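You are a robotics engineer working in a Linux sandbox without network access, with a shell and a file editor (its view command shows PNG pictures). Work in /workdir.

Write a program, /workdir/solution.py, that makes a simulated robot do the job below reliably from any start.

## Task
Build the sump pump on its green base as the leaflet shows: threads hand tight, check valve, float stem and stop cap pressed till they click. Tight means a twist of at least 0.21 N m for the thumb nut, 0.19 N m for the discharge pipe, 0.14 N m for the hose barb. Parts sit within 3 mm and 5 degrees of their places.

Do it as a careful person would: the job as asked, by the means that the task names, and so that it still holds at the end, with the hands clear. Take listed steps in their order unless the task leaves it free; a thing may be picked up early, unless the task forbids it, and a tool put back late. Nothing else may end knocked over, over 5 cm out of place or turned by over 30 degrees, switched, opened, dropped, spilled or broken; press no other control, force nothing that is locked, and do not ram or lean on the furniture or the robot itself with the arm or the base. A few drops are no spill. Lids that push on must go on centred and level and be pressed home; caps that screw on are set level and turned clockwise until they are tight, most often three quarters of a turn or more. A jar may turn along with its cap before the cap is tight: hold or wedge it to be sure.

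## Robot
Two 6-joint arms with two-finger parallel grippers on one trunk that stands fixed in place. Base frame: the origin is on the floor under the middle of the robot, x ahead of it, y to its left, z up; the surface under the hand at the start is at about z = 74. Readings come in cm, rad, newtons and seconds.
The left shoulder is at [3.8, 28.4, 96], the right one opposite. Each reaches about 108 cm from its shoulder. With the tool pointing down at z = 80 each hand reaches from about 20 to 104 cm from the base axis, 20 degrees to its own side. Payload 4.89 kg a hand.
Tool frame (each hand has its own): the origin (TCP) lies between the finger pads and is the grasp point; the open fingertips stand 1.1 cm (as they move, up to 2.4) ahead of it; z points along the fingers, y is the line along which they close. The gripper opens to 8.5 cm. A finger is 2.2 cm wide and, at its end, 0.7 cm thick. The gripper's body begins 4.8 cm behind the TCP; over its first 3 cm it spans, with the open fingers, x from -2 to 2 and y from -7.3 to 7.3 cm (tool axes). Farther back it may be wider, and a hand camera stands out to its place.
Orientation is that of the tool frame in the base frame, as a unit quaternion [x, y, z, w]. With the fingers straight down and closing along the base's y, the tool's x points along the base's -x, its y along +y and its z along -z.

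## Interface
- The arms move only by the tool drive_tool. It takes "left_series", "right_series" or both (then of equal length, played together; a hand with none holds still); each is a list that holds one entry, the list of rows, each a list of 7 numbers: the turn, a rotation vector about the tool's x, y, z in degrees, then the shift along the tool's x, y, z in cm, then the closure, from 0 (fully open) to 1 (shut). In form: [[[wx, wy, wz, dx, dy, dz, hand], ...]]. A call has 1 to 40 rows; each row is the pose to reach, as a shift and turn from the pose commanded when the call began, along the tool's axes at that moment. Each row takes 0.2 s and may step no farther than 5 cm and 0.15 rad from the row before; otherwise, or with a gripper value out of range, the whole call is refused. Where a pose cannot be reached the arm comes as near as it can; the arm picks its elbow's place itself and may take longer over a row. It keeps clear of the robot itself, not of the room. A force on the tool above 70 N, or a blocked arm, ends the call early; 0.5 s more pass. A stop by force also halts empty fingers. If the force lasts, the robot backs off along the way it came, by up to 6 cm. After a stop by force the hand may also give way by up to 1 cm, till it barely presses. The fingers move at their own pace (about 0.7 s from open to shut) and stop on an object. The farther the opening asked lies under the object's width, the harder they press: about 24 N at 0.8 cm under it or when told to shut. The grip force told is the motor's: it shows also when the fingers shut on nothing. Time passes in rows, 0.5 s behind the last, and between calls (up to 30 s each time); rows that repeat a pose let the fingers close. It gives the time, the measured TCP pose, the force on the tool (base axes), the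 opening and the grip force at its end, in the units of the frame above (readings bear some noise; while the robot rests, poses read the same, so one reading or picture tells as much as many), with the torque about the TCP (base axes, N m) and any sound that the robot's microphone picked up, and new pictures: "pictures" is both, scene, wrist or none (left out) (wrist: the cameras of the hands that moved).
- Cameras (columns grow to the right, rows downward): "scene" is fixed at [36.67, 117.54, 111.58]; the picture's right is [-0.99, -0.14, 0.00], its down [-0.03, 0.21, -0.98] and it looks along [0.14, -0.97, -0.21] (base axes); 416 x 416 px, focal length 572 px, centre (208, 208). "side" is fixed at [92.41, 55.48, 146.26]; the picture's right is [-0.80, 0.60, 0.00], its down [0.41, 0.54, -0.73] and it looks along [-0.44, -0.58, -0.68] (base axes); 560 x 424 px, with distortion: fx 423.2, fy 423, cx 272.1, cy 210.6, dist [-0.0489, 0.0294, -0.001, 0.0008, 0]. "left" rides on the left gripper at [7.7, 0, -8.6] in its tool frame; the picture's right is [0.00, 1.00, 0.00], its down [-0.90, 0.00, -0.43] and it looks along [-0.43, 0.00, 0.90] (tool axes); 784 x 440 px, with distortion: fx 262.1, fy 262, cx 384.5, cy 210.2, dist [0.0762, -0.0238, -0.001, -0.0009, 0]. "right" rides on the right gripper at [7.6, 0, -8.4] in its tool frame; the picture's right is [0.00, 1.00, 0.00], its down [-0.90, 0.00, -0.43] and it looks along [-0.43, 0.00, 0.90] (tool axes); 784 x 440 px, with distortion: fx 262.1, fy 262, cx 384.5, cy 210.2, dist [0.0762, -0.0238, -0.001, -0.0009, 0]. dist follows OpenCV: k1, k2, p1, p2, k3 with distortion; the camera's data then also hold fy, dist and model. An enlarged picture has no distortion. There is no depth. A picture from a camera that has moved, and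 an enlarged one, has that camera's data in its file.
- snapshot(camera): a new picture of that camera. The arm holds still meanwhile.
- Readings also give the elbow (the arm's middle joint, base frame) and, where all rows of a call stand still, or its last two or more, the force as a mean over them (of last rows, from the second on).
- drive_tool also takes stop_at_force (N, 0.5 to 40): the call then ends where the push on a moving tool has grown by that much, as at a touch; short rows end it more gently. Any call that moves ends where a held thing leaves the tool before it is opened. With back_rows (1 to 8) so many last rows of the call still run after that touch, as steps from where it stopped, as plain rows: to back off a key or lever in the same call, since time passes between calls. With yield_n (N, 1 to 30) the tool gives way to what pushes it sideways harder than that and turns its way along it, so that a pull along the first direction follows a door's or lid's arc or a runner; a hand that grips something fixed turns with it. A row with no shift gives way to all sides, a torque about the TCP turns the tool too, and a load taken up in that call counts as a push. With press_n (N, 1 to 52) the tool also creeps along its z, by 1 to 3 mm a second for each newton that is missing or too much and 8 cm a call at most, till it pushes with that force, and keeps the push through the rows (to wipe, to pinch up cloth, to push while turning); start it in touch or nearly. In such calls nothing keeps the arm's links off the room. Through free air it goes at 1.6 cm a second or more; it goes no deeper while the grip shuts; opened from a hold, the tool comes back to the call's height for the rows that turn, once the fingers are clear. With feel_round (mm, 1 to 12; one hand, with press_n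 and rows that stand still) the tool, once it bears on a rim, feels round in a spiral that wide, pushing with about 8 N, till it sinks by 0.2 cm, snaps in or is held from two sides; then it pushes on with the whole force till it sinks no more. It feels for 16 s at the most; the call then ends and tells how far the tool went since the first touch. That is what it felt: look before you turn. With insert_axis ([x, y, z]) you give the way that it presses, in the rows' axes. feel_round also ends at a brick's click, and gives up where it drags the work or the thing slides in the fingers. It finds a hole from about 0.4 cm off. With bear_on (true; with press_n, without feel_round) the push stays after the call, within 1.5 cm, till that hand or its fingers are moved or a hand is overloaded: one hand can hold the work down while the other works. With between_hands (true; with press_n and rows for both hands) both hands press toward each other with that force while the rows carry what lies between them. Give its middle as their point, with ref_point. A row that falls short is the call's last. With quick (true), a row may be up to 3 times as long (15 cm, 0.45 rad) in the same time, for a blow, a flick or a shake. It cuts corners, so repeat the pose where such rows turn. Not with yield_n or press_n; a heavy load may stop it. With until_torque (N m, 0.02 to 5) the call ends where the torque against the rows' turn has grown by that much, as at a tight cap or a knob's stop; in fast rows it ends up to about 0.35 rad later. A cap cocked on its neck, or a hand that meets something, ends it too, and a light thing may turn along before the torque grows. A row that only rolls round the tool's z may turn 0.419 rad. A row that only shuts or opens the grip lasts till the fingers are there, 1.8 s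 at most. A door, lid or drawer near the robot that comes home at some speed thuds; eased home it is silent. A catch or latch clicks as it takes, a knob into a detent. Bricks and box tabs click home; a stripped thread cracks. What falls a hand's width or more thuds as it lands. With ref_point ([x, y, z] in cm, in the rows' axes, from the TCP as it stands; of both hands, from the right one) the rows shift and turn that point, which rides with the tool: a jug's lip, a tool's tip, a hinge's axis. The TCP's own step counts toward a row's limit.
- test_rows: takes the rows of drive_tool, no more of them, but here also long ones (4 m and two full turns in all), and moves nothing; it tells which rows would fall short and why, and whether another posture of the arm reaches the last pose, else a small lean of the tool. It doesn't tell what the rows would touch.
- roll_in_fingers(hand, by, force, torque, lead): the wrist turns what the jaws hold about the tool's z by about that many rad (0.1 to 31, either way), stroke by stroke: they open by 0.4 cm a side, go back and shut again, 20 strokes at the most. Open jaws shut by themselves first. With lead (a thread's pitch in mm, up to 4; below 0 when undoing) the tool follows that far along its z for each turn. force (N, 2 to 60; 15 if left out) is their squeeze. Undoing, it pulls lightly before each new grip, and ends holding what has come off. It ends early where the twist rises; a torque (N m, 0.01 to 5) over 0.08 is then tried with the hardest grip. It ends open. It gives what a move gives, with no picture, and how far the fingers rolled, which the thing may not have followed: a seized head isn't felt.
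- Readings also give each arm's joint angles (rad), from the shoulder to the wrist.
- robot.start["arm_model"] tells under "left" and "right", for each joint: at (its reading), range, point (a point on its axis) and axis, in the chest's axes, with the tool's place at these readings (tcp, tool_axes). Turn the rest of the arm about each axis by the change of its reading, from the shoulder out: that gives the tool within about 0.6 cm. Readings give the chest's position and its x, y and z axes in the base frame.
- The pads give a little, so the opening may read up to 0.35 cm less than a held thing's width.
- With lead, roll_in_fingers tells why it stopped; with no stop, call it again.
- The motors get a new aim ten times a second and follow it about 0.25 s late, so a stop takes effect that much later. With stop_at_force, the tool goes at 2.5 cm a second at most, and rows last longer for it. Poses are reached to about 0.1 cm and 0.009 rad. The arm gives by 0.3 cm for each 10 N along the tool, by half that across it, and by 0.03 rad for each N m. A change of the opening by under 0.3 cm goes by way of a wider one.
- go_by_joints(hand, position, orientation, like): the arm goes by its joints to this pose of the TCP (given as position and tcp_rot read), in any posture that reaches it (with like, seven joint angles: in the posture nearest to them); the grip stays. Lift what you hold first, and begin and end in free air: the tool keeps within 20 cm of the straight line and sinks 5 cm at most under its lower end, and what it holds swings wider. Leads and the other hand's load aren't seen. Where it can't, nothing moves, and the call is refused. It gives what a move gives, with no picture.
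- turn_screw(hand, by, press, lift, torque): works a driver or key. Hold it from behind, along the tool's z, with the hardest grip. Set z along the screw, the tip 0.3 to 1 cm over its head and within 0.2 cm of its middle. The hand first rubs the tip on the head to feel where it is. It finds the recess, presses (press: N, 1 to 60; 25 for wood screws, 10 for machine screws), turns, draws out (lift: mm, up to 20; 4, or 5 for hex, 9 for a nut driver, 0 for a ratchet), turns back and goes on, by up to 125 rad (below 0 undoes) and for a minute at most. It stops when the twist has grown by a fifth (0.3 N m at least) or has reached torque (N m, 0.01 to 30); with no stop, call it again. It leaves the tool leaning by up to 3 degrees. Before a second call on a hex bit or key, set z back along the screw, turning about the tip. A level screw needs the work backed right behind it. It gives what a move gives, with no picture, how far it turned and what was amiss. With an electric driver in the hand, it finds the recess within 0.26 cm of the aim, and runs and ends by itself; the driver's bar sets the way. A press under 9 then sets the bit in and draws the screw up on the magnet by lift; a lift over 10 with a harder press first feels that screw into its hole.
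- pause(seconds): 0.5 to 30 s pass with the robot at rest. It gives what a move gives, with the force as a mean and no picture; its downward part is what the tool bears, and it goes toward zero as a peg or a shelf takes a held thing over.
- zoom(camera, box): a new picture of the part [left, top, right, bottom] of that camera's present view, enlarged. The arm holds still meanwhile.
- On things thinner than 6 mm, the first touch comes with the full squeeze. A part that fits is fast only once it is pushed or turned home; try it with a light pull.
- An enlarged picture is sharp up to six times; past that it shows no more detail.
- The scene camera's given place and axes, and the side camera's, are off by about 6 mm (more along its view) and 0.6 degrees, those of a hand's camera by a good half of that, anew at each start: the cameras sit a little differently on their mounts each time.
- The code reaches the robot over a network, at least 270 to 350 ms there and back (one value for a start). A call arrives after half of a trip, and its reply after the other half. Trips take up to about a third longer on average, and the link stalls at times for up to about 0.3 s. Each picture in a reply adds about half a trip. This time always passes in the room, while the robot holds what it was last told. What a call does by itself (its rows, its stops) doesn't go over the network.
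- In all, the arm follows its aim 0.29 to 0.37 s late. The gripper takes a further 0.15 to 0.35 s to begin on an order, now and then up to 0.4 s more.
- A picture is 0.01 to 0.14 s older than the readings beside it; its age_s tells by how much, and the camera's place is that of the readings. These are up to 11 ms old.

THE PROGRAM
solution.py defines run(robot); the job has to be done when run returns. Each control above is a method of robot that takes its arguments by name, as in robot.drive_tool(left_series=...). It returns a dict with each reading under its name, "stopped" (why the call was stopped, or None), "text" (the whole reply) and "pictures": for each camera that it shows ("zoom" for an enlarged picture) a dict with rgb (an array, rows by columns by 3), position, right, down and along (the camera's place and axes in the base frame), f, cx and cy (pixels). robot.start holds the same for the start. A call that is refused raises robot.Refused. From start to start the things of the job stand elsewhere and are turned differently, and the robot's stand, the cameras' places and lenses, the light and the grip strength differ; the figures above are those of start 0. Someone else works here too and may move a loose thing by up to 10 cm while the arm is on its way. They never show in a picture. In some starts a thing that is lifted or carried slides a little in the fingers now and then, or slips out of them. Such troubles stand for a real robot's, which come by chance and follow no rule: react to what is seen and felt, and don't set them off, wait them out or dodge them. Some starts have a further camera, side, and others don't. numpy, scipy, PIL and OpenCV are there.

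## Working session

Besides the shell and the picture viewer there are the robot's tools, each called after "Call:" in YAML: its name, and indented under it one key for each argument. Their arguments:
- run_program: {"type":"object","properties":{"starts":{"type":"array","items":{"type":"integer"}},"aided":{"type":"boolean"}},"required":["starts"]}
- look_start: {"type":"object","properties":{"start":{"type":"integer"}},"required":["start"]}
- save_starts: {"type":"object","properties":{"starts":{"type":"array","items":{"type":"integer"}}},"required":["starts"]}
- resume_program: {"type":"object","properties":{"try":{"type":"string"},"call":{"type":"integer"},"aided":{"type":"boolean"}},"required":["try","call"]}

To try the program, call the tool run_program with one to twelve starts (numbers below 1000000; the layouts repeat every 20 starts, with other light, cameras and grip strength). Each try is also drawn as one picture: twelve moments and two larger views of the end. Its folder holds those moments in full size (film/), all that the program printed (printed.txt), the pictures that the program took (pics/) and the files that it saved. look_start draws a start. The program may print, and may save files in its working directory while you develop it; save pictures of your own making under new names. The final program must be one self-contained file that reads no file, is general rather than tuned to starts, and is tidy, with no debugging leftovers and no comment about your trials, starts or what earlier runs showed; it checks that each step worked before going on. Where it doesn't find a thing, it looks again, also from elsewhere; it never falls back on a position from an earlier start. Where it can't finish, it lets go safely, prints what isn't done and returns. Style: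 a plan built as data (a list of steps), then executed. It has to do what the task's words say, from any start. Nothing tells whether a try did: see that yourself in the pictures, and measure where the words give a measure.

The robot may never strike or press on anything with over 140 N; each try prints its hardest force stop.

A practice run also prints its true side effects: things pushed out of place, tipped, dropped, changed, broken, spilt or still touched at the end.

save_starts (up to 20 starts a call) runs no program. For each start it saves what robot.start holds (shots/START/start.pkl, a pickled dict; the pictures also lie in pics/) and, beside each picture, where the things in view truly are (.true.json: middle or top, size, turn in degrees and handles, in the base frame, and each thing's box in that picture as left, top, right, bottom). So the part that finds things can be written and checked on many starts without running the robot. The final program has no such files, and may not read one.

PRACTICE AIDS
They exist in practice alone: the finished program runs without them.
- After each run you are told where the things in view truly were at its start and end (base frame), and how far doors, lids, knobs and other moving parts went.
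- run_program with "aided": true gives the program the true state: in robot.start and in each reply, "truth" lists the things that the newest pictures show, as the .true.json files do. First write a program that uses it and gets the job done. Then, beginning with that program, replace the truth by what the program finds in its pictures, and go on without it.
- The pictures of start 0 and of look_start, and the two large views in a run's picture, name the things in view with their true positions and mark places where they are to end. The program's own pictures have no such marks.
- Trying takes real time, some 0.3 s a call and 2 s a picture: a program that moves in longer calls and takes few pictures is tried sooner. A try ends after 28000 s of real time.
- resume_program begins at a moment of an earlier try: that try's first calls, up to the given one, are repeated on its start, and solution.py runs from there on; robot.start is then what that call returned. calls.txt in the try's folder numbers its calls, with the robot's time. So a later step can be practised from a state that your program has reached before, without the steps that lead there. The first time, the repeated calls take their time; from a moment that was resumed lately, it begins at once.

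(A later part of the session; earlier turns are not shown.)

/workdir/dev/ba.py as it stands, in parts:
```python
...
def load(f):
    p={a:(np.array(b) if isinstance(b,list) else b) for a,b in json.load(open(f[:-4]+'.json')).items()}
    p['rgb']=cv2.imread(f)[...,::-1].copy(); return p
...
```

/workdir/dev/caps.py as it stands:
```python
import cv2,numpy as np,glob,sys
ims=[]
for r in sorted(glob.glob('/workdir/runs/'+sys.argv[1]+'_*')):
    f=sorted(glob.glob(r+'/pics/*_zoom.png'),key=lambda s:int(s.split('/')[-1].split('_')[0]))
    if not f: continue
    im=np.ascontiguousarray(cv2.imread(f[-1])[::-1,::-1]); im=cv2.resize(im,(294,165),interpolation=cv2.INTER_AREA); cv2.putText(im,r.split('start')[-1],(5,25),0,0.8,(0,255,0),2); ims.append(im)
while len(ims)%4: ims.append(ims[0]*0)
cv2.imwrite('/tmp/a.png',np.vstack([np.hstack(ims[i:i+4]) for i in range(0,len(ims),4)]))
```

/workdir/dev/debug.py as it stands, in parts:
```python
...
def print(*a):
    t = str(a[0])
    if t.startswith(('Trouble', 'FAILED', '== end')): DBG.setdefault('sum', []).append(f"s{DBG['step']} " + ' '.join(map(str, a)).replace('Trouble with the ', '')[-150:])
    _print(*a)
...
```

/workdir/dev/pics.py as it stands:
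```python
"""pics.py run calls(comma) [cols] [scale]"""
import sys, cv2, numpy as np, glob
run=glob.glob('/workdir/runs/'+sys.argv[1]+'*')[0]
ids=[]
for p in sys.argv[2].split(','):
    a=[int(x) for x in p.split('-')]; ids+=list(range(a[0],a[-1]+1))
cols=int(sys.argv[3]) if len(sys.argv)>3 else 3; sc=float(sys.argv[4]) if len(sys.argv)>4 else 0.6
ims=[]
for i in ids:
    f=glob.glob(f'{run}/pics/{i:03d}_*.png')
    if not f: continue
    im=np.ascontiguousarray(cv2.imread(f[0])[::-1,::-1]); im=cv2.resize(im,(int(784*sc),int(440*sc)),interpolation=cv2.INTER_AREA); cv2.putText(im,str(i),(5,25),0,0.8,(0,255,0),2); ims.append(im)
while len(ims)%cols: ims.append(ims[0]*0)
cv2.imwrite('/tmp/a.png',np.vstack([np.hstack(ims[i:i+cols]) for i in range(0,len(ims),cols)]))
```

View /tmp/a.png

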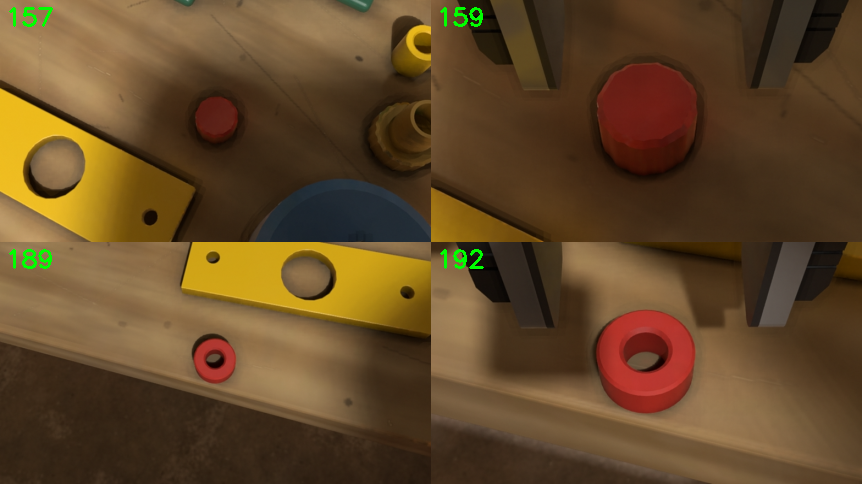

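Call:
run_program:
  starts: [136,137,138,139,140,141,142,146,157,161,163,177]

```text
start 136: the program ran to its end; ended at 1526 s after 676 calls; force stops 0; side effects: none; picture: runs/037_start136/film.png
truly, at the start (base frame, cm): thrust bush middle [61.0, 28.8, 74.4], turned -40.0 degrees; impeller middle [39.7, 23.8, 78.2], turned 170.0 degrees; inlet plate middle [59.6, 37.9, 75.3], turned -89.0 degrees; intake screen middle [42.8, 36.9, 75.4], turned -88.0 degrees; seal plate middle [71.7, 29.6, 75.4], turned -90.0 degrees; shaft seal middle [37.1, -4.5, 74.6], turned 72.0 degrees; pump motor middle [49.0, -6.9, 79.0], turned -89.0 degrees; pump yoke middle [42.0, 10.5, 74.5], turned 0.0 degrees; float spacer middle [74.1, 0.3, 75.5], turned -90.0 degrees; float middle [44.2, -16.5, 76.5], turned 163.0 degrees; thumb nut middle [49.6, 11.9, 74.7], turned -93.0 degrees; thumb nut middle [58.7, -4.7, 74.7], turned -25.0 degrees; discharge pipe middle [51.1, 23.6, 78.2], turned -75.0 degrees; check valve middle [53.1, -18.1, 77.0], turned -33.0 degrees; hose barb middle [75.2, -8.5, 76.5], turned -35.0 degrees; float stem middle [65.0, -13.3, 82.3], turned -71.0 degrees
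truly, at the end (base frame, cm): thrust bush middle [62.5, 10.5, 75.8], turned -26.0 degrees; impeller middle [62.5, 10.5, 80.4], turned 155.0 degrees; inlet plate middle [62.5, 10.5, 78.8], turned -104.0 degrees; intake screen middle [62.5, 10.5, 80.2], turned -107.0 degrees; seal plate middle [62.5, 10.4, 82.3], turned -120.0 degrees; shaft seal middle [62.5, 10.5, 82.9], turned 87.0 degrees; pump motor middle [62.5, 10.5, 87.3], turned -90.0 degrees; pump yoke middle [62.5, 10.6, 90.3], turned 90.0 degrees; float spacer middle [62.5, 20.3, 78.9], turned -78.0 degrees; float middle [62.6, 20.2, 82.9], turned -166.0 degrees; thumb nut middle [56.5, 10.5, 91.6], turned -18.0 degrees; thumb nut middle [68.5, 10.5, 91.5], turned -159.0 degrees; discharge pipe middle [62.5, 0.7, 81.7], turned -105.0 degrees; check valve middle [62.5, 0.7, 86.9], turned -19.0 degrees; hose barb middle [62.5, 0.7, 91.2], turned -27.0 degrees; float stem middle [62.5, 20.3, 82.9], turned -37.0 degrees
Trouble with the intake screen: the intake screen was not where it had been
Trouble with the intake screen: the intake screen slipped out of the fingers
Trouble with the intake screen: the intake screen slipped out of the fingers
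Trouble with the pump yoke: the pump yoke slipped out of the fingers
Trouble with the thumb nut: the thumb nut slipped out of the fingers
The pump is built.

start 137: the program ran to its end; ended at 1347 s after 607 calls; force stops 0; side effects: none; picture: runs/037_start137/film.png
truly, at the start (base frame, cm): thrust bush middle [53.0, 12.0, 74.4], turned 18.0 degrees; impeller middle [40.7, 8.6, 78.2], turned 76.0 degrees; inlet plate middle [52.8, 21.4, 75.3], turned -91.0 degrees; intake screen middle [39.0, 21.8, 75.4], turned -100.0 degrees; seal plate middle [66.1, 19.4, 75.4], turned -99.0 degrees; shaft seal middle [44.6, -8.7, 74.6], turned -4.0 degrees; pump motor middle [35.5, -20.9, 79.0], turned 9.0 degrees; pump yoke middle [37.8, -5.1, 74.5], turned 1.0 degrees; float spacer middle [71.8, -2.6, 75.5], turned 157.0 degrees; float middle [38.5, -31.3, 76.5], turned -52.0 degrees; thumb nut middle [67.2, -20.4, 74.7], turned -51.0 degrees; thumb nut middle [43.7, -19.6, 74.7], turned 105.0 degrees; discharge pipe middle [51.1, -20.3, 78.2], turned -170.0 degrees; check valve middle [77.8, -29.3, 77.0], turned -125.0 degrees; hose barb middle [70.5, -9.0, 76.5], turned -71.0 degrees; float stem middle [61.2, -29.5, 82.3], turned -80.0 degrees
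truly, at the end (base frame, cm): thrust bush middle [57.5, -4.5, 75.8], turned -12.0 degrees; impeller middle [57.5, -4.5, 80.4], turned 61.0 degrees; inlet plate middle [57.4, -4.5, 78.8], turned -121.0 degrees; intake screen middle [57.4, -4.5, 80.2], turned -40.0 degrees; seal plate middle [57.5, -4.4, 82.3], turned -129.0 degrees; shaft seal middle [57.5, -4.5, 82.9], turned -8.0 degrees; pump motor middle [57.5, -4.4, 87.3], turned -87.0 degrees; pump yoke middle [57.5, -4.4, 90.3], turned -90.0 degrees; float spacer middle [57.5, 5.3, 78.9], turned 135.0 degrees; float middle [57.6, 5.3, 82.9], turned 66.0 degrees; thumb nut middle [63.5, -4.5, 91.5], turned 150.0 degrees; thumb nut middle [51.5, -4.5, 91.5], turned 121.0 degrees; discharge pipe middle [57.5, -14.3, 81.7], turned -155.0 degrees; check valve middle [57.5, -14.3, 86.9], turned -110.0 degrees; hose barb middle [57.5, -14.3, 91.2], turned -71.0 degrees; float stem middle [57.5, 5.3, 82.9], turned -49.0 degrees
Trouble with the pump yoke: the pump yoke was not where it had been
Trouble with the thumb nut: the thumb nut slipped out of the fingers
Trouble with the float: the float slipped out of the fingers
The pump is built.

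start 138: the program ran to its end; ended at 1114 s after 494 calls; force stops 0; side effects: none; picture: runs/037_start138/film.png
truly, at the start (base frame, cm): thrust bush middle [64.4, 21.3, 74.4], turned 112.0 degrees; impeller middle [55.3, 20.4, 78.2], turned -97.0 degrees; inlet plate middle [69.1, 30.9, 75.3], turned -85.0 degrees; intake screen middle [53.2, 30.7, 75.4], turned -177.0 degrees; seal plate middle [82.8, 29.3, 75.4], turned -74.0 degrees; shaft seal middle [60.5, 8.4, 74.6], turned -3.0 degrees; pump motor middle [52.8, -8.2, 79.0], turned 178.0 degrees; pump yoke middle [51.3, 7.3, 74.5], turned 1.0 degrees; float spacer middle [89.3, 7.9, 75.5], turned 30.0 degrees; float middle [59.4, -27.1, 76.5], turned 151.0 degrees; thumb nut middle [57.7, 1.5, 74.7], turned 0.0 degrees; thumb nut middle [83.4, 14.4, 74.7], turned -96.0 degrees; discharge pipe middle [73.5, -12.3, 78.2], turned 171.0 degrees; check valve middle [52.9, -16.8, 77.0], turned -101.0 degrees; hose barb middle [73.1, -22.0, 76.5], turned -36.0 degrees; float stem middle [85.0, -13.6, 82.3], turned -68.0 degrees
truly, at the end (base frame, cm): thrust bush middle [72.5, 5.4, 75.8], turned 112.0 degrees; impeller middle [72.5, 5.4, 80.4], turned -112.0 degrees; inlet plate middle [72.5, 5.5, 78.8], turned -116.0 degrees; intake screen middle [72.5, 5.5, 80.2], turned 137.0 degrees; seal plate middle [72.5, 5.4, 82.3], turned -104.0 degrees; shaft seal middle [72.5, 5.4, 82.9], turned 16.0 degrees; pump motor middle [72.4, 5.4, 87.3], turned -92.0 degrees; pump yoke middle [51.3, 7.3, 74.5], turned 1.0 degrees; float spacer middle [89.3, 7.9, 75.5], turned 30.0 degrees; float middle [59.4, -27.1, 76.5], turned 151.0 degrees; thumb nut middle [57.7, 1.5, 74.7], turned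 0.0 degrees; thumb nut middle [83.4, 14.4, 74.7], turned -96.0 degrees; discharge pipe middle [73.5, -12.3, 78.2], turned 171.0 degrees; check valve middle [52.9, -16.8, 77.0], turned -101.0 degrees; hose barb middle [73.1, -22.0, 76.5], turned -36.0 degrees; float stem middle [85.0, -13.6, 82.3], turned -68.0 degrees
Trouble with the impeller: the impeller was not where it had been
Trouble with the pump yoke: the pump yoke is not to be seen
Trouble with the pump yoke: the pump yoke is not to be seen
Not done: set the pump yoke, screw the thumb nut, screw the thumb nut, tighten the thumb nut, screw the discharge pipe, click the check valve, screw the hose barb, tighten the hose barb, click the float stem, set the float spacer, set the float, click the stop cap

start 139: the program ran to its end; ended at 1257 s after 542 calls; force stops 0; side effects: none; picture: runs/037_start139/film.png
truly, at the start (base frame, cm): thrust bush middle [59.9, 18.3, 74.4], turned 163.0 degrees; impeller middle [47.5, 14.5, 78.2], turned 8.0 degrees; inlet plate middle [62.0, 27.6, 75.3], turned -92.0 degrees; intake screen middle [49.8, 26.5, 75.4], turned 178.0 degrees; seal plate middle [75.6, 24.6, 75.4], turned -102.0 degrees; shaft seal middle [56.3, 8.8, 74.6], turned 51.0 degrees; pump motor middle [50.4, -15.9, 79.0], turned -106.0 degrees; pump yoke middle [46.8, 0.4, 74.5], turned 14.0 degrees; float spacer middle [50.0, -26.9, 75.5], turned -98.0 degrees; float middle [42.4, -27.8, 76.5], turned -128.0 degrees; thumb nut middle [78.9, -0.8, 74.7], turned 144.0 degrees; thumb nut middle [56.8, -3.9, 74.7], turned -161.0 degrees; discharge pipe middle [60.5, -22.7, 78.2], turned -42.0 degrees; check valve middle [58.9, -29.9, 77.0], turned -109.0 degrees; hose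 barb middle [75.1, -15.8, 76.5], turned -50.0 degrees; float stem middle [72.1, -25.0, 82.3], turned -128.0 degrees
truly, at the end (base frame, cm): thrust bush middle [67.4, 0.5, 75.8], turned 149.0 degrees; impeller middle [67.5, 0.5, 80.4], turned -8.0 degrees; inlet plate middle [67.5, 0.5, 78.8], turned -137.0 degrees; intake screen middle [67.5, 0.5, 80.2], turned 132.0 degrees; seal plate middle [67.5, 0.5, 82.3], turned -132.0 degrees; shaft seal middle [67.5, 0.5, 82.9], turned 44.0 degrees; pump motor middle [67.6, 0.5, 87.3], turned -89.0 degrees; pump yoke middle [67.5, 0.5, 90.3], turned -90.0 degrees; float spacer middle [67.5, 10.3, 78.9], turned -79.0 degrees; float middle [67.5, 10.2, 82.9], turned -98.0 degrees; thumb nut middle [73.5, 0.5, 91.5], turned 48.0 degrees; thumb nut middle [61.5, 0.5, 91.5], turned -124.0 degrees; discharge pipe middle [67.5, -9.3, 81.7], turned -27.0 degrees; check valve middle [67.5, -9.3, 86.9], turned -81.0 degrees; hose barb middle [67.5, -9.3, 91.2], turned -37.0 degrees; float stem middle [67.5, 10.3, 82.9], turned -98.0 degrees
Trouble with the impeller: the impeller was not where it had been
The pump is built.

start 140: the program ran to its end; ended at 1279 s after 552 calls; force stops 0; side effects: none; picture: runs/037_start140/film.png
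truly, at the start (base frame, cm): thrust bush middle [67.7, 16.4, 74.4], turned -15.0 degrees; impeller middle [49.4, 16.8, 78.2], turned -104.0 degrees; inlet plate middle [63.1, 27.2, 75.3], turned -83.0 degrees; intake screen middle [48.6, 27.2, 75.4], turned -88.0 degrees; seal plate middle [77.2, 20.9, 75.4], turned -3.0 degrees; shaft seal middle [79.6, 5.6, 74.6], turned 17.0 degrees; pump motor middle [49.9, -13.0, 79.0], turned 177.0 degrees; pump yoke middle [46.2, 1.5, 74.5], turned -8.0 degrees; float spacer middle [54.3, -5.4, 75.5], turned -157.0 degrees; float middle [45.0, -26.3, 76.5], turned 81.0 degrees; thumb nut middle [54.6, 4.5, 74.7], turned -58.0 degrees; thumb nut middle [79.2, -0.7, 74.7], turned 118.0 degrees; discharge pipe middle [60.1, -19.5, 78.2], turned -71.0 degrees; check valve middle [53.0, -22.6, 77.0], turned -70.0 degrees; hose barb middle [76.0, -17.5, 76.5], turned 3.0 degrees; float stem middle [73.1, -25.0, 82.3], turned -74.0 degrees
truly, at the end (base frame, cm): thrust bush middle [67.5, 0.4, 75.8], turned -30.0 degrees; impeller middle [67.5, 0.5, 80.4], turned -120.0 degrees; inlet plate middle [67.5, 0.6, 78.8], turned -113.0 degrees; intake screen middle [67.5, 0.5, 80.2], turned -148.0 degrees; seal plate middle [67.5, 0.5, 82.3], turned -17.0 degrees; shaft seal middle [67.5, 0.5, 82.9], turned -31.0 degrees; pump motor middle [67.5, 0.5, 87.3], turned -90.0 degrees; pump yoke middle [67.5, 0.5, 90.3], turned -90.0 degrees; float spacer middle [67.5, 10.3, 78.9], turned -168.0 degrees; float middle [67.5, 10.3, 82.9], turned 111.0 degrees; thumb nut middle [61.5, 0.5, 91.5], turned -6.0 degrees; thumb nut middle [73.5, 0.5, 91.5], turned 11.0 degrees; discharge pipe middle [67.5, -9.3, 81.7], turned -50.0 degrees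; check valve middle [67.5, -9.3, 86.9], turned -56.0 degrees; hose barb middle [67.5, -9.3, 91.2], turned 6.0 degrees; float stem middle [67.5, 10.3, 82.9], turned -44.0 degrees
Trouble with the hose barb: the hose barb slipped out of the fingers
The pump is built.

start 141: the program ran to its end; ended at 1207 s after 515 calls; force stops 0; side effects: none; picture: runs/037_start141/film.png
truly, at the start (base frame, cm): thrust bush middle [52.8, 11.0, 74.4], turned -99.0 degrees; impeller middle [43.0, 9.6, 78.2], turned 0.0 degrees; inlet plate middle [58.7, 21.1, 75.3], turned -83.0 degrees; intake screen middle [44.0, 22.1, 75.4], turned -17.0 degrees; seal plate middle [71.9, 14.9, 75.4], turned -90.0 degrees; shaft seal middle [49.4, -7.4, 74.6], turned -64.0 degrees; pump motor middle [41.6, -17.1, 79.0], turned -94.0 degrees; pump yoke middle [40.5, -3.2, 74.5], turned 160.0 degrees; float spacer middle [65.2, -19.3, 75.5], turned 61.0 degrees; float middle [42.7, -27.0, 76.5], turned -84.0 degrees; thumb nut middle [73.5, -1.1, 74.7], turned 3.0 degrees; thumb nut middle [52.3, -33.2, 74.7], turned -81.0 degrees; discharge pipe middle [56.8, -25.5, 78.2], turned -85.0 degrees; check valve middle [50.0, -27.2, 77.0], turned -94.0 degrees; hose barb middle [75.9, -20.7, 76.5], turned 113.0 degrees; float stem middle [64.7, -27.1, 82.3], turned -79.0 degrees
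truly, at the end (base frame, cm): thrust bush middle [62.5, -4.5, 75.8], turned -114.0 degrees; impeller middle [62.5, -4.5, 80.5], turned -15.0 degrees; inlet plate middle [62.4, -4.5, 78.8], turned -114.0 degrees; intake screen middle [62.5, -4.5, 80.2], turned -76.0 degrees; seal plate middle [62.4, -4.5, 82.3], turned -120.0 degrees; shaft seal middle [62.4, -4.5, 82.9], turned 34.0 degrees; pump motor middle [62.5, -4.5, 87.3], turned -90.0 degrees; pump yoke middle [62.4, -4.4, 90.3], turned 90.0 degrees; float spacer middle [62.5, 5.3, 78.9], turned 120.0 degrees; float middle [62.5, 5.3, 82.9], turned -53.0 degrees; thumb nut middle [56.5, -4.5, 91.5], turned 18.0 degrees; thumb nut middle [68.5, -4.5, 91.5], turned -175.0 degrees; discharge pipe middle [62.5, -14.3, 81.7], turned -78.0 degrees; check valve middle [62.5, -14.3, 86.9], turned -65.0 degrees; hose barb middle [62.5, -14.3, 91.2], turned 128.0 degrees; float stem middle [62.5, 5.3, 82.9], turned -49.0 degrees
The pump is built.

start 142: the program ran to its end; ended at 1284 s after 548 calls; force stops 0; side effects: none; picture: runs/037_start142/film.png
truly, at the start (base frame, cm): thrust bush middle [34.7, 7.9, 74.4], turned -111.0 degrees; impeller middle [36.8, 20.5, 78.2], turned -92.0 degrees; inlet plate middle [51.0, 30.7, 75.3], turned -92.0 degrees; intake screen middle [38.0, 30.4, 75.4], turned -93.0 degrees; seal plate middle [66.4, 33.7, 75.4], turned 149.0 degrees; shaft seal middle [51.0, -22.9, 74.6], turned -80.0 degrees; pump motor middle [35.5, -9.2, 79.0], turned 89.0 degrees; pump yoke middle [43.4, 4.9, 74.5], turned -13.0 degrees; float spacer middle [44.5, -14.4, 75.5], turned 64.0 degrees; float middle [41.9, -22.7, 76.5], turned 35.0 degrees; thumb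 nut middle [60.4, -14.3, 74.7], turned -28.0 degrees; thumb nut middle [69.6, 12.6, 74.7], turned 22.0 degrees; discharge pipe middle [72.6, -15.3, 78.2], turned 178.0 degrees; check valve middle [53.1, -12.4, 77.0], turned -65.0 degrees; hose barb middle [46.0, -8.0, 76.5], turned 8.0 degrees; float stem middle [65.1, -22.7, 82.3], turned -94.0 degrees
truly, at the end (base frame, cm): thrust bush middle [57.5, 5.5, 75.8], turned -126.0 degrees; impeller middle [57.5, 5.5, 80.4], turned -93.0 degrees; inlet plate middle [57.6, 5.5, 78.8], turned -122.0 degrees; intake screen middle [57.5, 5.5, 80.2], turned -47.0 degrees; seal plate middle [57.5, 5.5, 82.3], turned 148.0 degrees; shaft seal middle [57.5, 5.5, 82.9], turned -62.0 degrees; pump motor middle [57.5, 5.6, 87.3], turned -89.0 degrees; pump yoke middle [57.5, 5.5, 90.3], turned 90.0 degrees; float spacer middle [57.5, 15.3, 78.9], turned 93.0 degrees; float middle [57.5, 15.4, 82.9], turned 67.0 degrees; thumb nut middle [63.5, 5.5, 91.5], turned -53.0 degrees; thumb nut middle [51.5, 5.5, 91.5], turned 102.0 degrees; discharge pipe middle [57.5, -4.3, 81.7], turned -163.0 degrees; check valve middle [57.5, -4.3, 86.9], turned -36.0 degrees; hose barb middle [57.6, -4.3, 91.2], turned 7.0 degrees; float stem middle [57.5, 15.3, 82.9], turned -63.0 degrees
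Trouble with the impeller: the impeller was not where it had been
The pump is built.

start 146: the program ran to its end; ended at 1224 s after 540 calls; force stops 0; side effects: none; picture: runs/037_start146/film.png
truly, at the start (base frame, cm): thrust bush middle [69.4, -14.8, 74.4], turned -129.0 degrees; impeller middle [38.0, 8.8, 78.2], turned -172.0 degrees; inlet plate middle [53.1, 22.0, 75.3], turned -107.0 degrees; intake screen middle [39.3, 22.7, 75.4], turned -86.0 degrees; seal plate middle [67.7, 16.4, 75.4], turned -85.0 degrees; shaft seal middle [47.2, 11.1, 74.6], turned 106.0 degrees; pump motor middle [37.4, -18.2, 79.0], turned 90.0 degrees; pump yoke middle [35.1, -4.5, 74.5], turned -1.0 degrees; float spacer middle [63.5, -19.4, 75.5], turned 160.0 degrees; float middle [39.1, -29.0, 76.5], turned -80.0 degrees; thumb nut middle [48.9, -22.7, 74.7], turned -50.0 degrees; thumb nut middle [42.8, -5.2, 74.7], turned 50.0 degrees; discharge pipe middle [85.4, -28.3, 78.2], turned 71.0 degrees; check valve middle [50.6, -31.7, 77.0], turned -58.0 degrees; hose barb middle [56.8, -20.6, 76.5], turned -47.0 degrees; float stem middle [62.7, -32.5, 82.3], turned -88.0 degrees
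truly, at the end (base frame, cm): thrust bush middle [57.5, -4.6, 75.8], turned -114.0 degrees; impeller middle [57.5, -4.5, 80.4], turned 173.0 degrees; inlet plate middle [57.4, -4.4, 78.8], turned -137.0 degrees; intake screen middle [57.5, -4.5, 80.2], turned -144.0 degrees; seal plate middle [57.5, -4.5, 82.3], turned -113.0 degrees; shaft seal middle [57.5, -4.5, 82.9], turned 103.0 degrees; pump motor middle [57.5, -4.6, 87.3], turned -91.0 degrees; pump yoke middle [57.4, -4.5, 90.3], turned -90.0 degrees; float spacer middle [57.5, 5.3, 78.9], turned -129.0 degrees; float middle [57.5, 5.3, 82.9], turned -49.0 degrees; thumb nut middle [63.5, -4.5, 91.5], turned -165.0 degrees; thumb nut middle [51.5, -4.5, 91.5], turned 80.0 degrees; discharge pipe middle [57.5, -14.3, 81.7], turned 91.0 degrees; check valve middle [57.5, -14.3, 86.9], turned -29.0 degrees; hose barb middle [57.5, -14.3, 91.2], turned -33.0 degrees; float stem middle [57.5, 5.3, 82.9], turned -43.0 degrees
The pump is built.

start 157: the program ran to its end; ended at 1510 s after 656 calls; force stops 0; side effects: none; picture: runs/037_start157/film.png
truly, at the start (base frame, cm): thrust bush middle [53.0, 12.0, 74.4], turned 18.0 degrees; impeller middle [40.7, 8.6, 78.2], turned 76.0 degrees; inlet plate middle [52.8, 21.4, 75.3], turned -91.0 degrees; intake screen middle [39.0, 21.8, 75.4], turned -100.0 degrees; seal plate middle [66.1, 19.4, 75.4], turned -99.0 degrees; shaft seal middle [44.6, -8.7, 74.6], turned -4.0 degrees; pump motor middle [35.5, -20.9, 79.0], turned 9.0 degrees; pump yoke middle [37.8, -5.1, 74.5], turned 1.0 degrees; float spacer middle [71.8, -2.6, 75.5], turned 157.0 degrees; float middle [38.5, -31.3, 76.5], turned -52.0 degrees; thumb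 nut middle [67.2, -20.4, 74.7], turned -51.0 degrees; thumb nut middle [43.7, -19.6, 74.7], turned 105.0 degrees; discharge pipe middle [51.1, -20.3, 78.2], turned -170.0 degrees; check valve middle [77.8, -29.3, 77.0], turned -125.0 degrees; hose barb middle [70.5, -9.0, 76.5], turned -71.0 degrees; float stem middle [61.2, -29.5, 82.3], turned -80.0 degrees
truly, at the end (base frame, cm): thrust bush middle [57.4, -4.5, 75.8], turned -11.0 degrees; impeller middle [57.5, -4.5, 80.4], turned 61.0 degrees; inlet plate middle [57.5, -4.5, 78.8], turned -121.0 degrees; intake screen middle [57.5, -4.4, 80.2], turned -38.0 degrees; seal plate middle [57.5, -4.4, 82.3], turned -133.0 degrees; shaft seal middle [57.6, -4.5, 82.9], turned -20.0 degrees; pump motor middle [57.5, -4.4, 87.3], turned -89.0 degrees; pump yoke middle [57.5, -4.5, 90.3], turned -90.0 degrees; float spacer middle [57.4, 5.3, 78.9], turned 133.0 degrees; float middle [57.4, 5.2, 82.9], turned -7.0 degrees; thumb nut middle [51.5, -4.5, 91.5], turned -6.0 degrees; thumb nut middle [63.5, -4.5, 91.5], turned 84.0 degrees; discharge pipe middle [57.5, -14.3, 81.7], turned 117.0 degrees; check valve middle [57.5, -14.3, 86.9], turned -110.0 degrees; hose barb middle [57.5, -14.3, 91.2], turned -72.0 degrees; float stem middle [57.5, 5.3, 82.9], turned -49.0 degrees
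Trouble with the pump motor: the pump motor slipped out of the fingers
The pump is built.

start 161: the program ran to its end; ended at 1417 s after 610 calls; force stops 0; side effects: none; picture: runs/037_start161/film.png
truly, at the start (base frame, cm): thrust bush middle [52.8, 11.0, 74.4], turned -99.0 degrees; impeller middle [43.0, 9.6, 78.2], turned 0.0 degrees; inlet plate middle [58.7, 21.1, 75.3], turned -83.0 degrees; intake screen middle [44.0, 22.1, 75.4], turned -17.0 degrees; seal plate middle [71.9, 14.9, 75.4], turned -90.0 degrees; shaft seal middle [49.4, -7.4, 74.6], turned -64.0 degrees; pump motor middle [41.6, -17.1, 79.0], turned -94.0 degrees; pump yoke middle [40.5, -3.2, 74.5], turned 160.0 degrees; float spacer middle [65.2, -19.3, 75.5], turned 61.0 degrees; float middle [42.7, -27.0, 76.5], turned -84.0 degrees; thumb nut middle [73.5, -1.1, 74.7], turned 3.0 degrees; thumb nut middle [52.3, -33.2, 74.7], turned -81.0 degrees; discharge pipe middle [56.8, -25.5, 78.2], turned -85.0 degrees; check valve middle [50.0, -27.2, 77.0], turned -94.0 degrees; hose barb middle [75.9, -20.7, 76.5], turned 113.0 degrees; float stem middle [64.7, -27.1, 82.3], turned -79.0 degrees
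truly, at the end (base frame, cm): thrust bush middle [62.5, -4.5, 75.8], turned -116.0 degrees; impeller middle [62.4, -4.5, 80.4], turned -15.0 degrees; inlet plate middle [62.4, -4.4, 78.8], turned -113.0 degrees; intake screen middle [62.4, -4.5, 80.2], turned -77.0 degrees; seal plate middle [62.4, -4.5, 82.3], turned -109.0 degrees; shaft seal middle [62.5, -4.5, 82.9], turned 33.0 degrees; pump motor middle [62.5, -4.6, 87.3], turned -91.0 degrees; pump yoke middle [62.4, -4.5, 90.3], turned 90.0 degrees; float spacer middle [62.5, 5.3, 78.9], turned 117.0 degrees; float middle [62.5, 5.3, 82.9], turned -52.0 degrees; thumb nut middle [56.5, -4.5, 91.5], turned 54.0 degrees; thumb nut middle [68.5, -4.5, 91.5], turned -14.0 degrees; discharge pipe middle [62.5, -14.3, 81.7], turned -85.0 degrees; check valve middle [62.5, -14.3, 86.9], turned -51.0 degrees; hose barb middle [62.5, -14.3, 91.2], turned 127.0 degrees; float stem middle [62.5, 5.3, 82.9], turned -49.0 degrees
Trouble with the seal plate: the seal plate slipped out of the fingers
Trouble with the thumb nut: the thumb nut slipped out of the fingers
The pump is built.

start 163: the program ran to its end; ended at 1373 s after 590 calls; force stops 0; side effects: none; picture: runs/037_start163/film.png
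truly, at the start (base frame, cm): thrust bush middle [51.4, -6.4, 74.4], turned 83.0 degrees; impeller middle [42.1, 4.8, 78.2], turned 60.0 degrees; inlet plate middle [55.6, 11.7, 75.3], turned -89.0 degrees; intake screen middle [42.8, 17.6, 75.4], turned -93.0 degrees; seal plate middle [69.9, 12.5, 75.4], turned -87.0 degrees; shaft seal middle [49.0, -12.9, 74.6], turned -30.0 degrees; pump motor middle [43.0, -25.5, 79.0], turned 15.0 degrees; pump yoke middle [43.2, -11.2, 74.5], turned 1.0 degrees; float spacer middle [72.9, -15.9, 75.5], turned -72.0 degrees; float middle [46.2, -38.0, 76.5], turned -177.0 degrees; thumb nut middle [77.1, -7.2, 74.7], turned -177.0 degrees; thumb nut middle [37.6, -37.6, 74.7], turned -117.0 degrees; discharge pipe middle [52.1, -31.0, 78.2], turned -178.0 degrees; check valve middle [59.4, -30.9, 77.0], turned -36.0 degrees; hose barb middle [67.3, -26.7, 76.5], turned 119.0 degrees; float stem middle [79.7, -33.6, 82.3], turned -106.0 degrees
truly, at the end (base frame, cm): thrust bush middle [62.4, -9.6, 75.8], turned 119.0 degrees; impeller middle [62.5, -9.5, 80.4], turned 44.0 degrees; inlet plate middle [62.4, -9.5, 78.8], turned -101.0 degrees; intake screen middle [62.5, -9.4, 80.2], turned -121.0 degrees; seal plate middle [62.5, -9.5, 82.3], turned -123.0 degrees; shaft seal middle [62.5, -9.5, 82.9], turned -18.0 degrees; pump motor middle [62.4, -9.5, 87.3], turned -92.0 degrees; pump yoke middle [62.5, -9.4, 90.3], turned -90.0 degrees; float spacer middle [62.4, 0.3, 78.9], turned -42.0 degrees; float middle [62.5, 0.3, 82.9], turned -144.0 degrees; thumb nut middle [56.5, -9.5, 91.5], turned -102.0 degrees; thumb nut middle [68.5, -9.5, 91.5], turned 75.0 degrees; discharge pipe middle [62.4, -19.3, 81.7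], turned -171.0 degrees; check valve middle [62.4, -19.3, 86.9], turned -22.0 degrees; hose barb middle [62.4, -19.3, 91.2], turned 133.0 degrees; float stem middle [62.5, 0.3, 82.9], turned -76.0 degrees
Trouble with the intake screen: the intake screen slipped out of the fingers
Trouble with the pump motor: the pump motor slipped out of the fingers
The pump is built.

start 177: the program ran to its end; ended at 1171 s after 538 calls; force stops 0; side effects: none; picture: runs/037_start177/film.png
truly, at the start (base frame, cm): thrust bush middle [53.0, 12.0, 74.4], turned 18.0 degrees; impeller middle [40.7, 8.6, 78.2], turned 76.0 degrees; inlet plate middle [52.8, 21.4, 75.3], turned -91.0 degrees; intake screen middle [39.0, 21.8, 75.4], turned -100.0 degrees; seal plate middle [66.1, 19.4, 75.4], turned -99.0 degrees; shaft seal middle [44.6, -8.7, 74.6], turned -4.0 degrees; pump motor middle [35.5, -20.8, 79.0], turned 9.0 degrees; pump yoke middle [37.8, -5.1, 74.5], turned 1.0 degrees; float spacer middle [71.8, -2.6, 75.5], turned 157.0 degrees; float middle [38.5, -31.3, 76.5], turned -52.0 degrees; thumb nut middle [67.2, -20.4, 74.7], turned -51.0 degrees; thumb nut middle [43.7, -19.6, 74.7], turned 105.0 degrees; discharge pipe middle [51.1, -20.3, 78.2], turned -170.0 degrees; check valve middle [77.8, -29.3, 77.0], turned -125.0 degrees; hose barb middle [70.5, -9.0, 76.5], turned -71.0 degrees; float stem middle [61.2, -29.5, 82.3], turned -80.0 degrees
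truly, at the end (base frame, cm): thrust bush middle [57.4, -4.5, 75.8], turned -11.0 degrees; impeller middle [57.5, -4.5, 80.4], turned 61.0 degrees; inlet plate middle [57.5, -4.5, 78.8], turned -120.0 degrees; intake screen middle [57.4, -4.4, 80.2], turned -39.0 degrees; seal plate middle [57.5, -4.4, 82.3], turned -131.0 degrees; shaft seal middle [57.5, -4.4, 82.9], turned -11.0 degrees; pump motor middle [57.5, -4.5, 87.3], turned -88.0 degrees; pump yoke middle [57.6, -4.4, 90.3], turned -90.0 degrees; float spacer middle [57.5, 5.3, 78.9], turned 133.0 degrees; float middle [57.4, 5.3, 82.9], turned -8.0 degrees; thumb nut middle [63.5, -4.5, 91.5], turned 103.0 degrees; thumb nut middle [51.5, -4.5, 91.5], turned 120.0 degrees; discharge pipe middle [57.5, -14.3, 81.7], turned -154.0 degrees; check valve middle [57.5, -14.3, 86.9], turned -110.0 degrees; hose barb middle [57.5, -14.3, 91.2], turned -71.0 degrees; float stem middle [57.5, 5.3, 82.9], turned -49.0 degrees
The pump is built.
```

```bash
cd /workdir; python3 dev/caps.py 037; cp /tmp/a.png /tmp/caps.png; python3 - <<'E'
import glob,json,numpy as np
for f in sorted(glob.glob('/workdir/runs/037_start138/pics/*_zoom.json'),key=lambda s:int(s.split('/')[-1].split('_')[0]))[:45]:
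    j=json.load(open(f)); print(f.split('/')[-1][:3], np.round(j['position']).astype(int).tolist(), end='; ')
E
echo; cat dev/fromfinal.py; grep -n "^def \|^class " src/c_vision.py src/d_search.py
```

```text
004 [58, 13, 119]; 006 [73, 13, 108]; 009 [58, 6, 105]; 011 [73, 6, 109]; 014 [73, -2, 108]; 018 [78, 31, 118]; 020 [61, 33, 118]; 024 [58, -13, 119]; 027 [73, -2, 107]; 029 [58, 5, 104]; 032 [73, 5, 108]; 034 [73, 13, 107]; 038 [77, -20, 118]; 040 [60, -22, 119]; 043 [60, -22, 119]; 045 [54, -29, 118]; 048 [54, -11, 118]; 050 [76, -29, 118]; 053 [76, -11, 118]; 057 [55, 22, 118]; 059 [77, 22, 118]; 062 [55, 40, 118]; 064 [76, 40, 118]; 067 [59, 16, 105]; 069 [59, 16, 88]; 074 [59, 16, 85]; 076 [67, 0, 98]; 079 [67, 0, 89]; 086 [67, 0, 90]; 089 [72, 13, 119]; 091 [76, 5, 118]; 093 [77, 22, 118]; 096 [55, 4, 119]; 098 [55, 22, 119]; 102 [76, -29, 119]; 105 [77, 40, 119]; 109 [54, -29, 119]; 113 [55, 40, 119]; 115 [49, 24, 105]; 117 [49, 24, 96]; 122 [56, 28, 118]; 124 [71, 27, 103]; 127 [50, 20, 103]; 129 [67, 5, 103]; 133 [64, 21, 118]; 
exec(open('/workdir/dev/common.py').read())
import json
def picview(run,i,mount=np.zeros(6),frame=Pose(),gap=8.5):
    f=glob.glob(f'/workdir/runs/{run}*/pics/{i:03d}_zoom.png')[0]
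    d=json.load(open(f[:-3]+'json')); d['rgb']=np.ascontiguousarray(cv2.imread(f)[...,::-1])
    v=View(d,frame,mount); v.id=0
    a=np.arctan2(.43,.9); eye=Pose((7.65,0,-8.5),np.c_[(0,1,0),(-np.cos(a),0,-np.sin(a)),(-np.sin(a),0,np.cos(a))])
    v.blockers=[Thing(hand(gap),v.told*eye.inv())]
    return v
def arm_cal(run,first,ids,base):
    vs=[picview(run,i) for i in ids]; pose,mount=calibrate(vs,Pose(base)); frame=Pose(base)*pose.inv(); wood=picview(run,first).wood
    def mk(i,gap=8.5):
        v=picview(run,i,mount,frame,gap); v.wood=wood; return v
    return mk
def site_at(base,k):
    site=Site(Thing(BASE,Pose(base))); site.edge=base[0]-27.5
    site.built=[Thing(s.kind,site.place_of(s)) for s in PLAN[:k] if s.entry]
    return site
src/c_vision.py:5:class View:
src/c_vision.py:50:class Trace:
src/c_vision.py:102:class Freedom:
src/c_vision.py:114:def slide(views, kind, blockers, freedom):
src/c_vision.py:126:def edge_errors(traces, spread):
src/c_vision.py:139:def refine(views, kind, blockers, freedom):
src/c_vision.py:148:def calibrate(views, base):
src/c_vision.py:167:def agreement(views, kind, pose, blockers):
src/c_vision.py:174:def match(views, kind, pose, blockers):
src/d_search.py:20:def ranked(findings):
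src/d_search.py:25:def colour_fit(view, log, colour):
src/d_search.py:33:def ring_kernel(radius):
src/d_search.py:41:def rim_map(view, kind, corner, shape, foot):
src/d_search.py:57:def colour_share(views, kind, pose, blockers):
src/d_search.py:65:def lengthwise(view, kind, pose):
src/d_search.py:73:def locate(views, kind, pose, blockers, span):
src/d_search.py:80:def likeness(views, kind, pose, blockers):
src/d_search.py:85:def sightings(views, kind, low, high, bench, blockers, tries=5):
src/d_search.py:109:def best_set(kinds, found):
src/d_search.py:120:class Clue:
src/d_search.py:155:def colour_poses(clues, kind, spot, bench):
src/d_search.py:182:def straight_edges(view):
src/d_search.py:190:def stem_along(eyes, rays, bench):
src/d_search.py:206:def stem_poses(views, spot, bench, blockers):
src/d_search.py:216:def end_over_end(kind, pose):
src/d_search.py:220:def plain_pose(kind, pose):
src/d_search.py:230:def locate_freely(views, kind, pose, blockers):
src/d_search.py:242:def laid_down(kind, pose, bench):
src/d_search.py:248:def hollowness(views, foot):
src/d_search.py:256:def brass_and_white(view, axis, blockers):
src/d_search.py:265:def tip_as_foot(views, pose, blockers):
src/d_search.py:279:def stray_at(views, kind, spot, site):
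src/d_search.py:318:def bench_edge(views, base):
src/d_search.py:329:def leaflet_in(views, base, blockers):
src/d_search.py:348:def block_in(views, stem):
src/d_search.py:354:def label_bearing(views, motor, blockers):
```

View /tmp/caps.png

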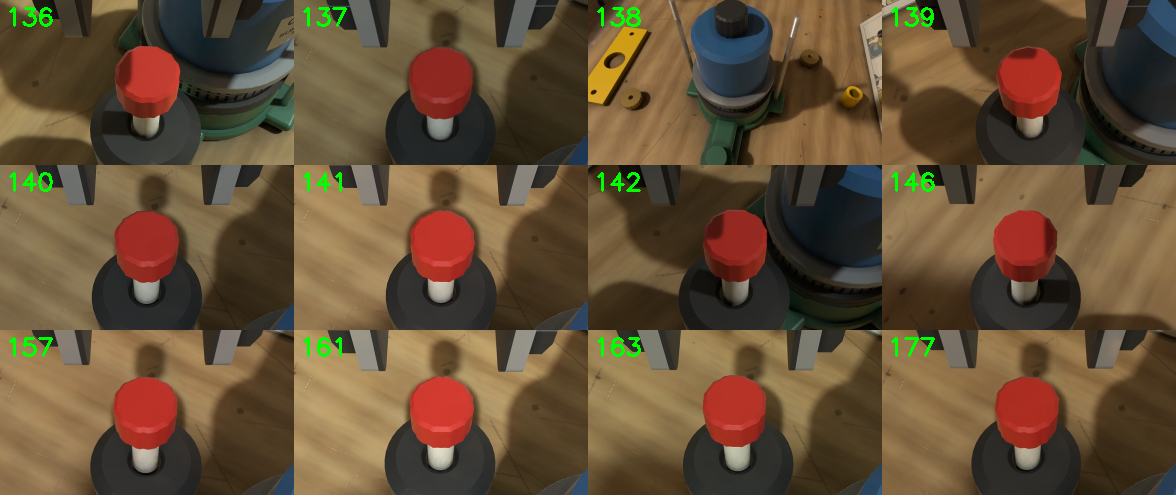

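```bash
cd /workdir; python3 dev/pics.py 037_start138 4,18,20,24,38,40 3 0.5; sed -n 1,56p src/d_search.py; sed -n 85,153p src/d_search.py; sed -n 318,347p src/d_search.py; grep -n "edge" src/f_site.py src/g_job.py; grep -n "def may_lie_at" -A12 src/f_site.py
```

```text
CELL = 0.1

# Against the wood of the bench, in logs: lightness, red over blue, and twice green over red and blue.
COLOURS = {
    "wood": ((-1.1, -0.05, -0.07), (0.5, 0.36, 0.06)),
    "green": ((-1.5, -1.2, 0.25), (0.5, -0.3, 0.8)),
    "brass": ((-1.1, 0.15, 0.15), (0.9, 0.85, 0.42)),
    "orange": ((-1.4, 0.45, -0.6), (0.4, 1.45, 0.26)),
    "yellow": ((-1.0, 0.6, 0.5), (1.0, 1.7, 1.5)),
    "red": ((-1.4, 0.3, -1.2), (0.6, 0.95, -0.6)),
    "blue": ((-0.9, -1.6, -0.25), (0.4, -0.65, 0.1)),
    "black": ((-1.7, -0.58, -0.2), (-0.15, -0.17, -0.02)),
    "grey": ((-0.8, -0.6, -0.22), (0.5, -0.25, -0.05)),
    "pale": ((-0.7, -0.55, -0.13), (1.3, -0.1, 0.02)),
    "white": ((-0.3, -0.45, -0.14), (1.3, -0.1, 0.0)),
}
SHINY = ("brass", "yellow")


def ranked(findings):
    """Tuples that begin with a score, the best first."""
    return sorted(findings, key=lambda finding: -finding[0])


def colour_fit(view, log, colour):
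    """From 0 to 1, how well pixels of the view have that colour; glare may be anything shiny."""
    tint = (log - view.wood) @ np.array([[1 / 3, 1, -1], [1 / 3, 0, 2], [1 / 3, -1, -1]], np.float32)
    low, high = COLOURS[colour]
    off = np.maximum(np.maximum(low - tint, tint - high), 0) / (0.25, 0.07, 0.045)
    return np.maximum(np.exp(-0.5 * (off ** 2).sum(-1)), 0.8 * (log[..., 0] > np.log(258)) * (colour in SHINY))


def ring_kernel(radius):
    """A thin ring on the grid with weights that sum to one, and the angle of each cell."""
    n = int(radius / CELL) + 3
    x, y = np.mgrid[-n:n + 1, -n:n + 1]
    ring = np.exp(-0.5 * (np.hypot(x, y) - radius / CELL) ** 2)
    return ring / ring.sum(), np.arctan2(y, x)


def rim_map(view, kind, corner, shape, foot):
    """For each cell of a level grid, how well the rims and the colour of a part standing there show."""
    rims = np.zeros(shape, np.float32)
    for radius, z in kind.rings:
        flat = view.from_above(corner, shape, foot + z, CELL)
        gx, gy = (cv2.Sobel(flat, cv2.CV_32F, *order, scale=1 / 8) for order in ((0, 1), (1, 0)))
        size = np.sqrt((gx * gx + gy * gy).sum(-1))
        weight = 1 / ((size + 0.002) * (size + 0.03))
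        ring, angle = ring_kernel(radius)
        for field, part in ((gx * gx - gy * gy, np.cos(2 * angle)), (2 * gx * gy, np.sin(2 * angle))):
            rims += cv2.filter2D(field.sum(-1) * weight, -1, ring * part)
    radius, z = kind.patch
    colour = colour_fit(view, view.from_above(corner, shape, foot + z, CELL), kind.colour)
    return rims / len(kind.rings) * (0.15 + cv2.filter2D(colour, -1, ring_kernel(radius)[0]))


def sightings(views, kind, low, high, bench, blockers, tries=5):
    """The likeliest places of such a part standing between two corners on the bench, as (score, thing)."""
    shape = tuple(((np.array(high) - low) / CELL).astype(int))
    foot, top, guesses = bench + kind.rests_at, kind.rings[0][1] * UP, []
    for view in views:
        rims = rim_map(view, kind, low, shape, foot)
        cells = np.argwhere((rims == maximum_filter(rims, 15)) & (rims > 0.08))
        places = np.c_[low + cells * CELL, np.full(len(cells), foot)]
        shown = view.shows(places + top)
        guesses += [(rims[tuple(cell)], place, view) for cell, place in zip(cells[shown], places[shown])]
    found, tried, guesses = [], [], ranked(guesses)
    for strength, place, view in guesses:
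        if len(tried) >= tries or any(score > 0.45 for score, _ in found) and (
                len(tried) >= 5 or strength < 0.45 * guesses[0][0]):
            break
        if all(np.linalg.norm(place - t) > 0.8 for t in tried):
            tried.append(place)
            pose = lengthwise(view, kind, Pose(place)) if kind is YOKE else Pose(place)
            showing = [v for v in views if v.shows(pose([top]))[0]]
            pose = locate(showing, kind, pose, blockers, 0.3)
            found.append((likeness(showing, kind, pose, blockers), Thing(kind, pose)))
    return found


def best_set(kinds, found):
    """Of the sightings, at most one for each of the kinds and each place, so that their scores add up highest."""
    places = np.array([part.pose.t[:2] for _, part in found]).reshape(-1, 2)
    table = {}
    for (score, part), near in sorted(zip(found, cdist(places, places) < 2.2), key=lambda pair: pair[0][0]):
        table[part.kind, np.argmax(near)] = score, part
    scores = [[table.get((kind, place), (0,))[0] for place in range(len(found))] for kind in kinds]
    pairs = [(kinds[row], place) for row, place in zip(*linear_sum_assignment(scores, maximize=True))]
    return [table[pair] for pair in pairs if pair in table]


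class Clue:
    """What one view says for and against a stray part of some kind, apart from the things that are known."""

    def __init__(self, view, kind, site):
        self.view, self.kind = view, kind
        log = cv2.blur(view.log, (3, 3))[::3, ::3]
        v, u = 3 * np.indices(log.shape[:2])
        self.rays = unit(np.dstack([u, v, np.ones_like(u)]) @ np.linalg.inv(view.K).T @ view.camera.R.T)
        fit, wood, green = (colour_fit(view, log, colour) for colour in (kind.colour, "wood", "green"))
        self.says = fit - np.maximum(np.maximum(wood, green), 0.3 * (1 - fit))
        self.depth = (site.bench - view.camera.t[2]) / np.minimum(self.rays[..., 2], -0.01)
        blank = view.camera.t[0] + self.rays[..., 0] * self.depth < site.edge + 0.5
        for thing in [*view.blockers, *site.things]:
            if view.inside(view.project(thing.points), -20).any():
                hit = thing.hit(view.camera.t, self.rays.reshape(-1, 3)).reshape(u.shape)
                covered = maximum_filter(hit < np.inf, 5)
                blank |= covered & ((fit[covered] - 0.15).sum() > 0)
                self.depth = np.minimum(self.depth, hit)
        self.says[blank] = np.minimum(self.says[blank], 0)

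    def __call__(self, points):
        """From -1 to 1, whether the part may be at each of the points."""
        uv = self.view.project(points)
        u, v = np.moveaxis(np.clip(uv, 0, self.view.size - 3) / 3 + 0.5, -1, 0).astype(int)
        shown = self.view.inside(uv) & (np.linalg.norm(points - self.view.camera.t, axis=-1) < self.depth[v, u] + 0.3)
        return shown * self.says[v, u]

    def spots(self):
        """The patches of the part's colour and size, as (strength, place)."""
        size = 0.5 * np.sqrt(self.kind.radius * self.kind.height) * self.view.K[0, 0] / np.median(self.depth) / 3
        strength = gaussian_filter(self.says.clip(0), size) - 0.8 * gaussian_filter(self.says.clip(0), 3 * size)
        peaks = (strength == maximum_filter(strength, int(6 * size) + 3)) & (strength > 0.06)
        return list(zip(strength[peaks], self.view.camera.t + self.rays[peaks] * (self.depth[peaks, None] - 1)))

def bench_edge(views, base):
    """The x at which the wood of the bench begins, in front of the base."""
    grid = base(np.mgrid[-40:-15:0.5, -25:25:1, 0:1].reshape(3, -1).T).reshape(50, 50, 3)
    steps = np.zeros(48)
    for view in views:
        wood = colour_fit(view, view.sample(view.project(grid)), "wood")
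        shown = view.shows(grid.reshape(-1, 3)).reshape(wood.shape)
        steps += ((wood[2:] - wood[:-2]) * shown[2:] * shown[:-2]).sum(1)
    return grid[np.argmax(steps) + 1, 25, 0]


def leaflet_in(views, base, blockers):
    """The leaflet, which leans away behind the base: its foot has paper behind it and none before it."""
    grid = np.mgrid[10:36:0.5, -44:44:0.5, 0:1].reshape(3, -1).T
    paper = np.zeros(len(grid))
    for view in views:
        fit = colour_fit(view, view.sample(view.project(base(grid))[None])[0], LEAFLET.colour)
        paper += view.shows(base(grid), blockers) * (fit - 0.4)
    paper = paper.clip(-0.4, 0.6).reshape(52, -1)
    strip = np.mgrid[0.3:1.4:0.5, -21:21.1:1, 0:1].reshape(3, -1).T

    def contrast(foot):
        cells = ((foot(side * strip)[:, :2] - grid[0, :2]).T * 2 for side in (1, -1))
        behind, before = (map_coordinates(paper, at, order=1) for at in cells)
        return behind.mean() - 0.5 * before.mean()

    feet = product(np.arange(15, 28, 0.5), range(-16, 17), np.radians(range(-12, 13, 2)))
    return Thing(LEAFLET, base * max((upright((x, y, 0), yaw) for x, y, yaw in feet), key=contrast) * tipped(0.5))


src/f_site.py:28:        self.edge = 0.0             # the x at which the bench begins
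src/f_site.py:64:        return spot[0] > self.edge - 1 and x < (32 if z < 2.5 else 13) and -44 < y < 40
src/f_site.py:151:        merit[(free < 0.5) | (places[:, 0] < max(self.edge + 6, 39))] = -np.inf
src/g_job.py:111:        site.edge = bench_edge(views, site.base.pose)
src/g_job.py:112:        low, high = np.array([site.edge - 2, y - 44]), (x + 32, y + 38)
src/g_job.py:119:                note("found", part.kind.name, round(_, 2), part.pose.t, site.edge - x)
61:    def may_lie_at(self, spot):
62-        """Whether a part can be there: on the pump, or on the bench round it."""
63-        x, y, z = spot - self.base.pose.t
64-        return spot[0] > self.edge - 1 and x < (32 if z < 2.5 else 13) and -44 < y < 40
65-
66-    def credit(self, part):
67-        """From 0 to 1, how far such a find is to be believed. Beside the kit lies other work with like parts."""
68-        y = (part.middle - self.base.pose.t)[1]
69-        return (self.is_new(part) and self.bears(part)) * 0.97 ** max(y - 31, -36 - y, 0)
70-
71-    def around(self, place, reach, but=None):
72-        """The things near a place."""
73-        return [t for t in self.things
```

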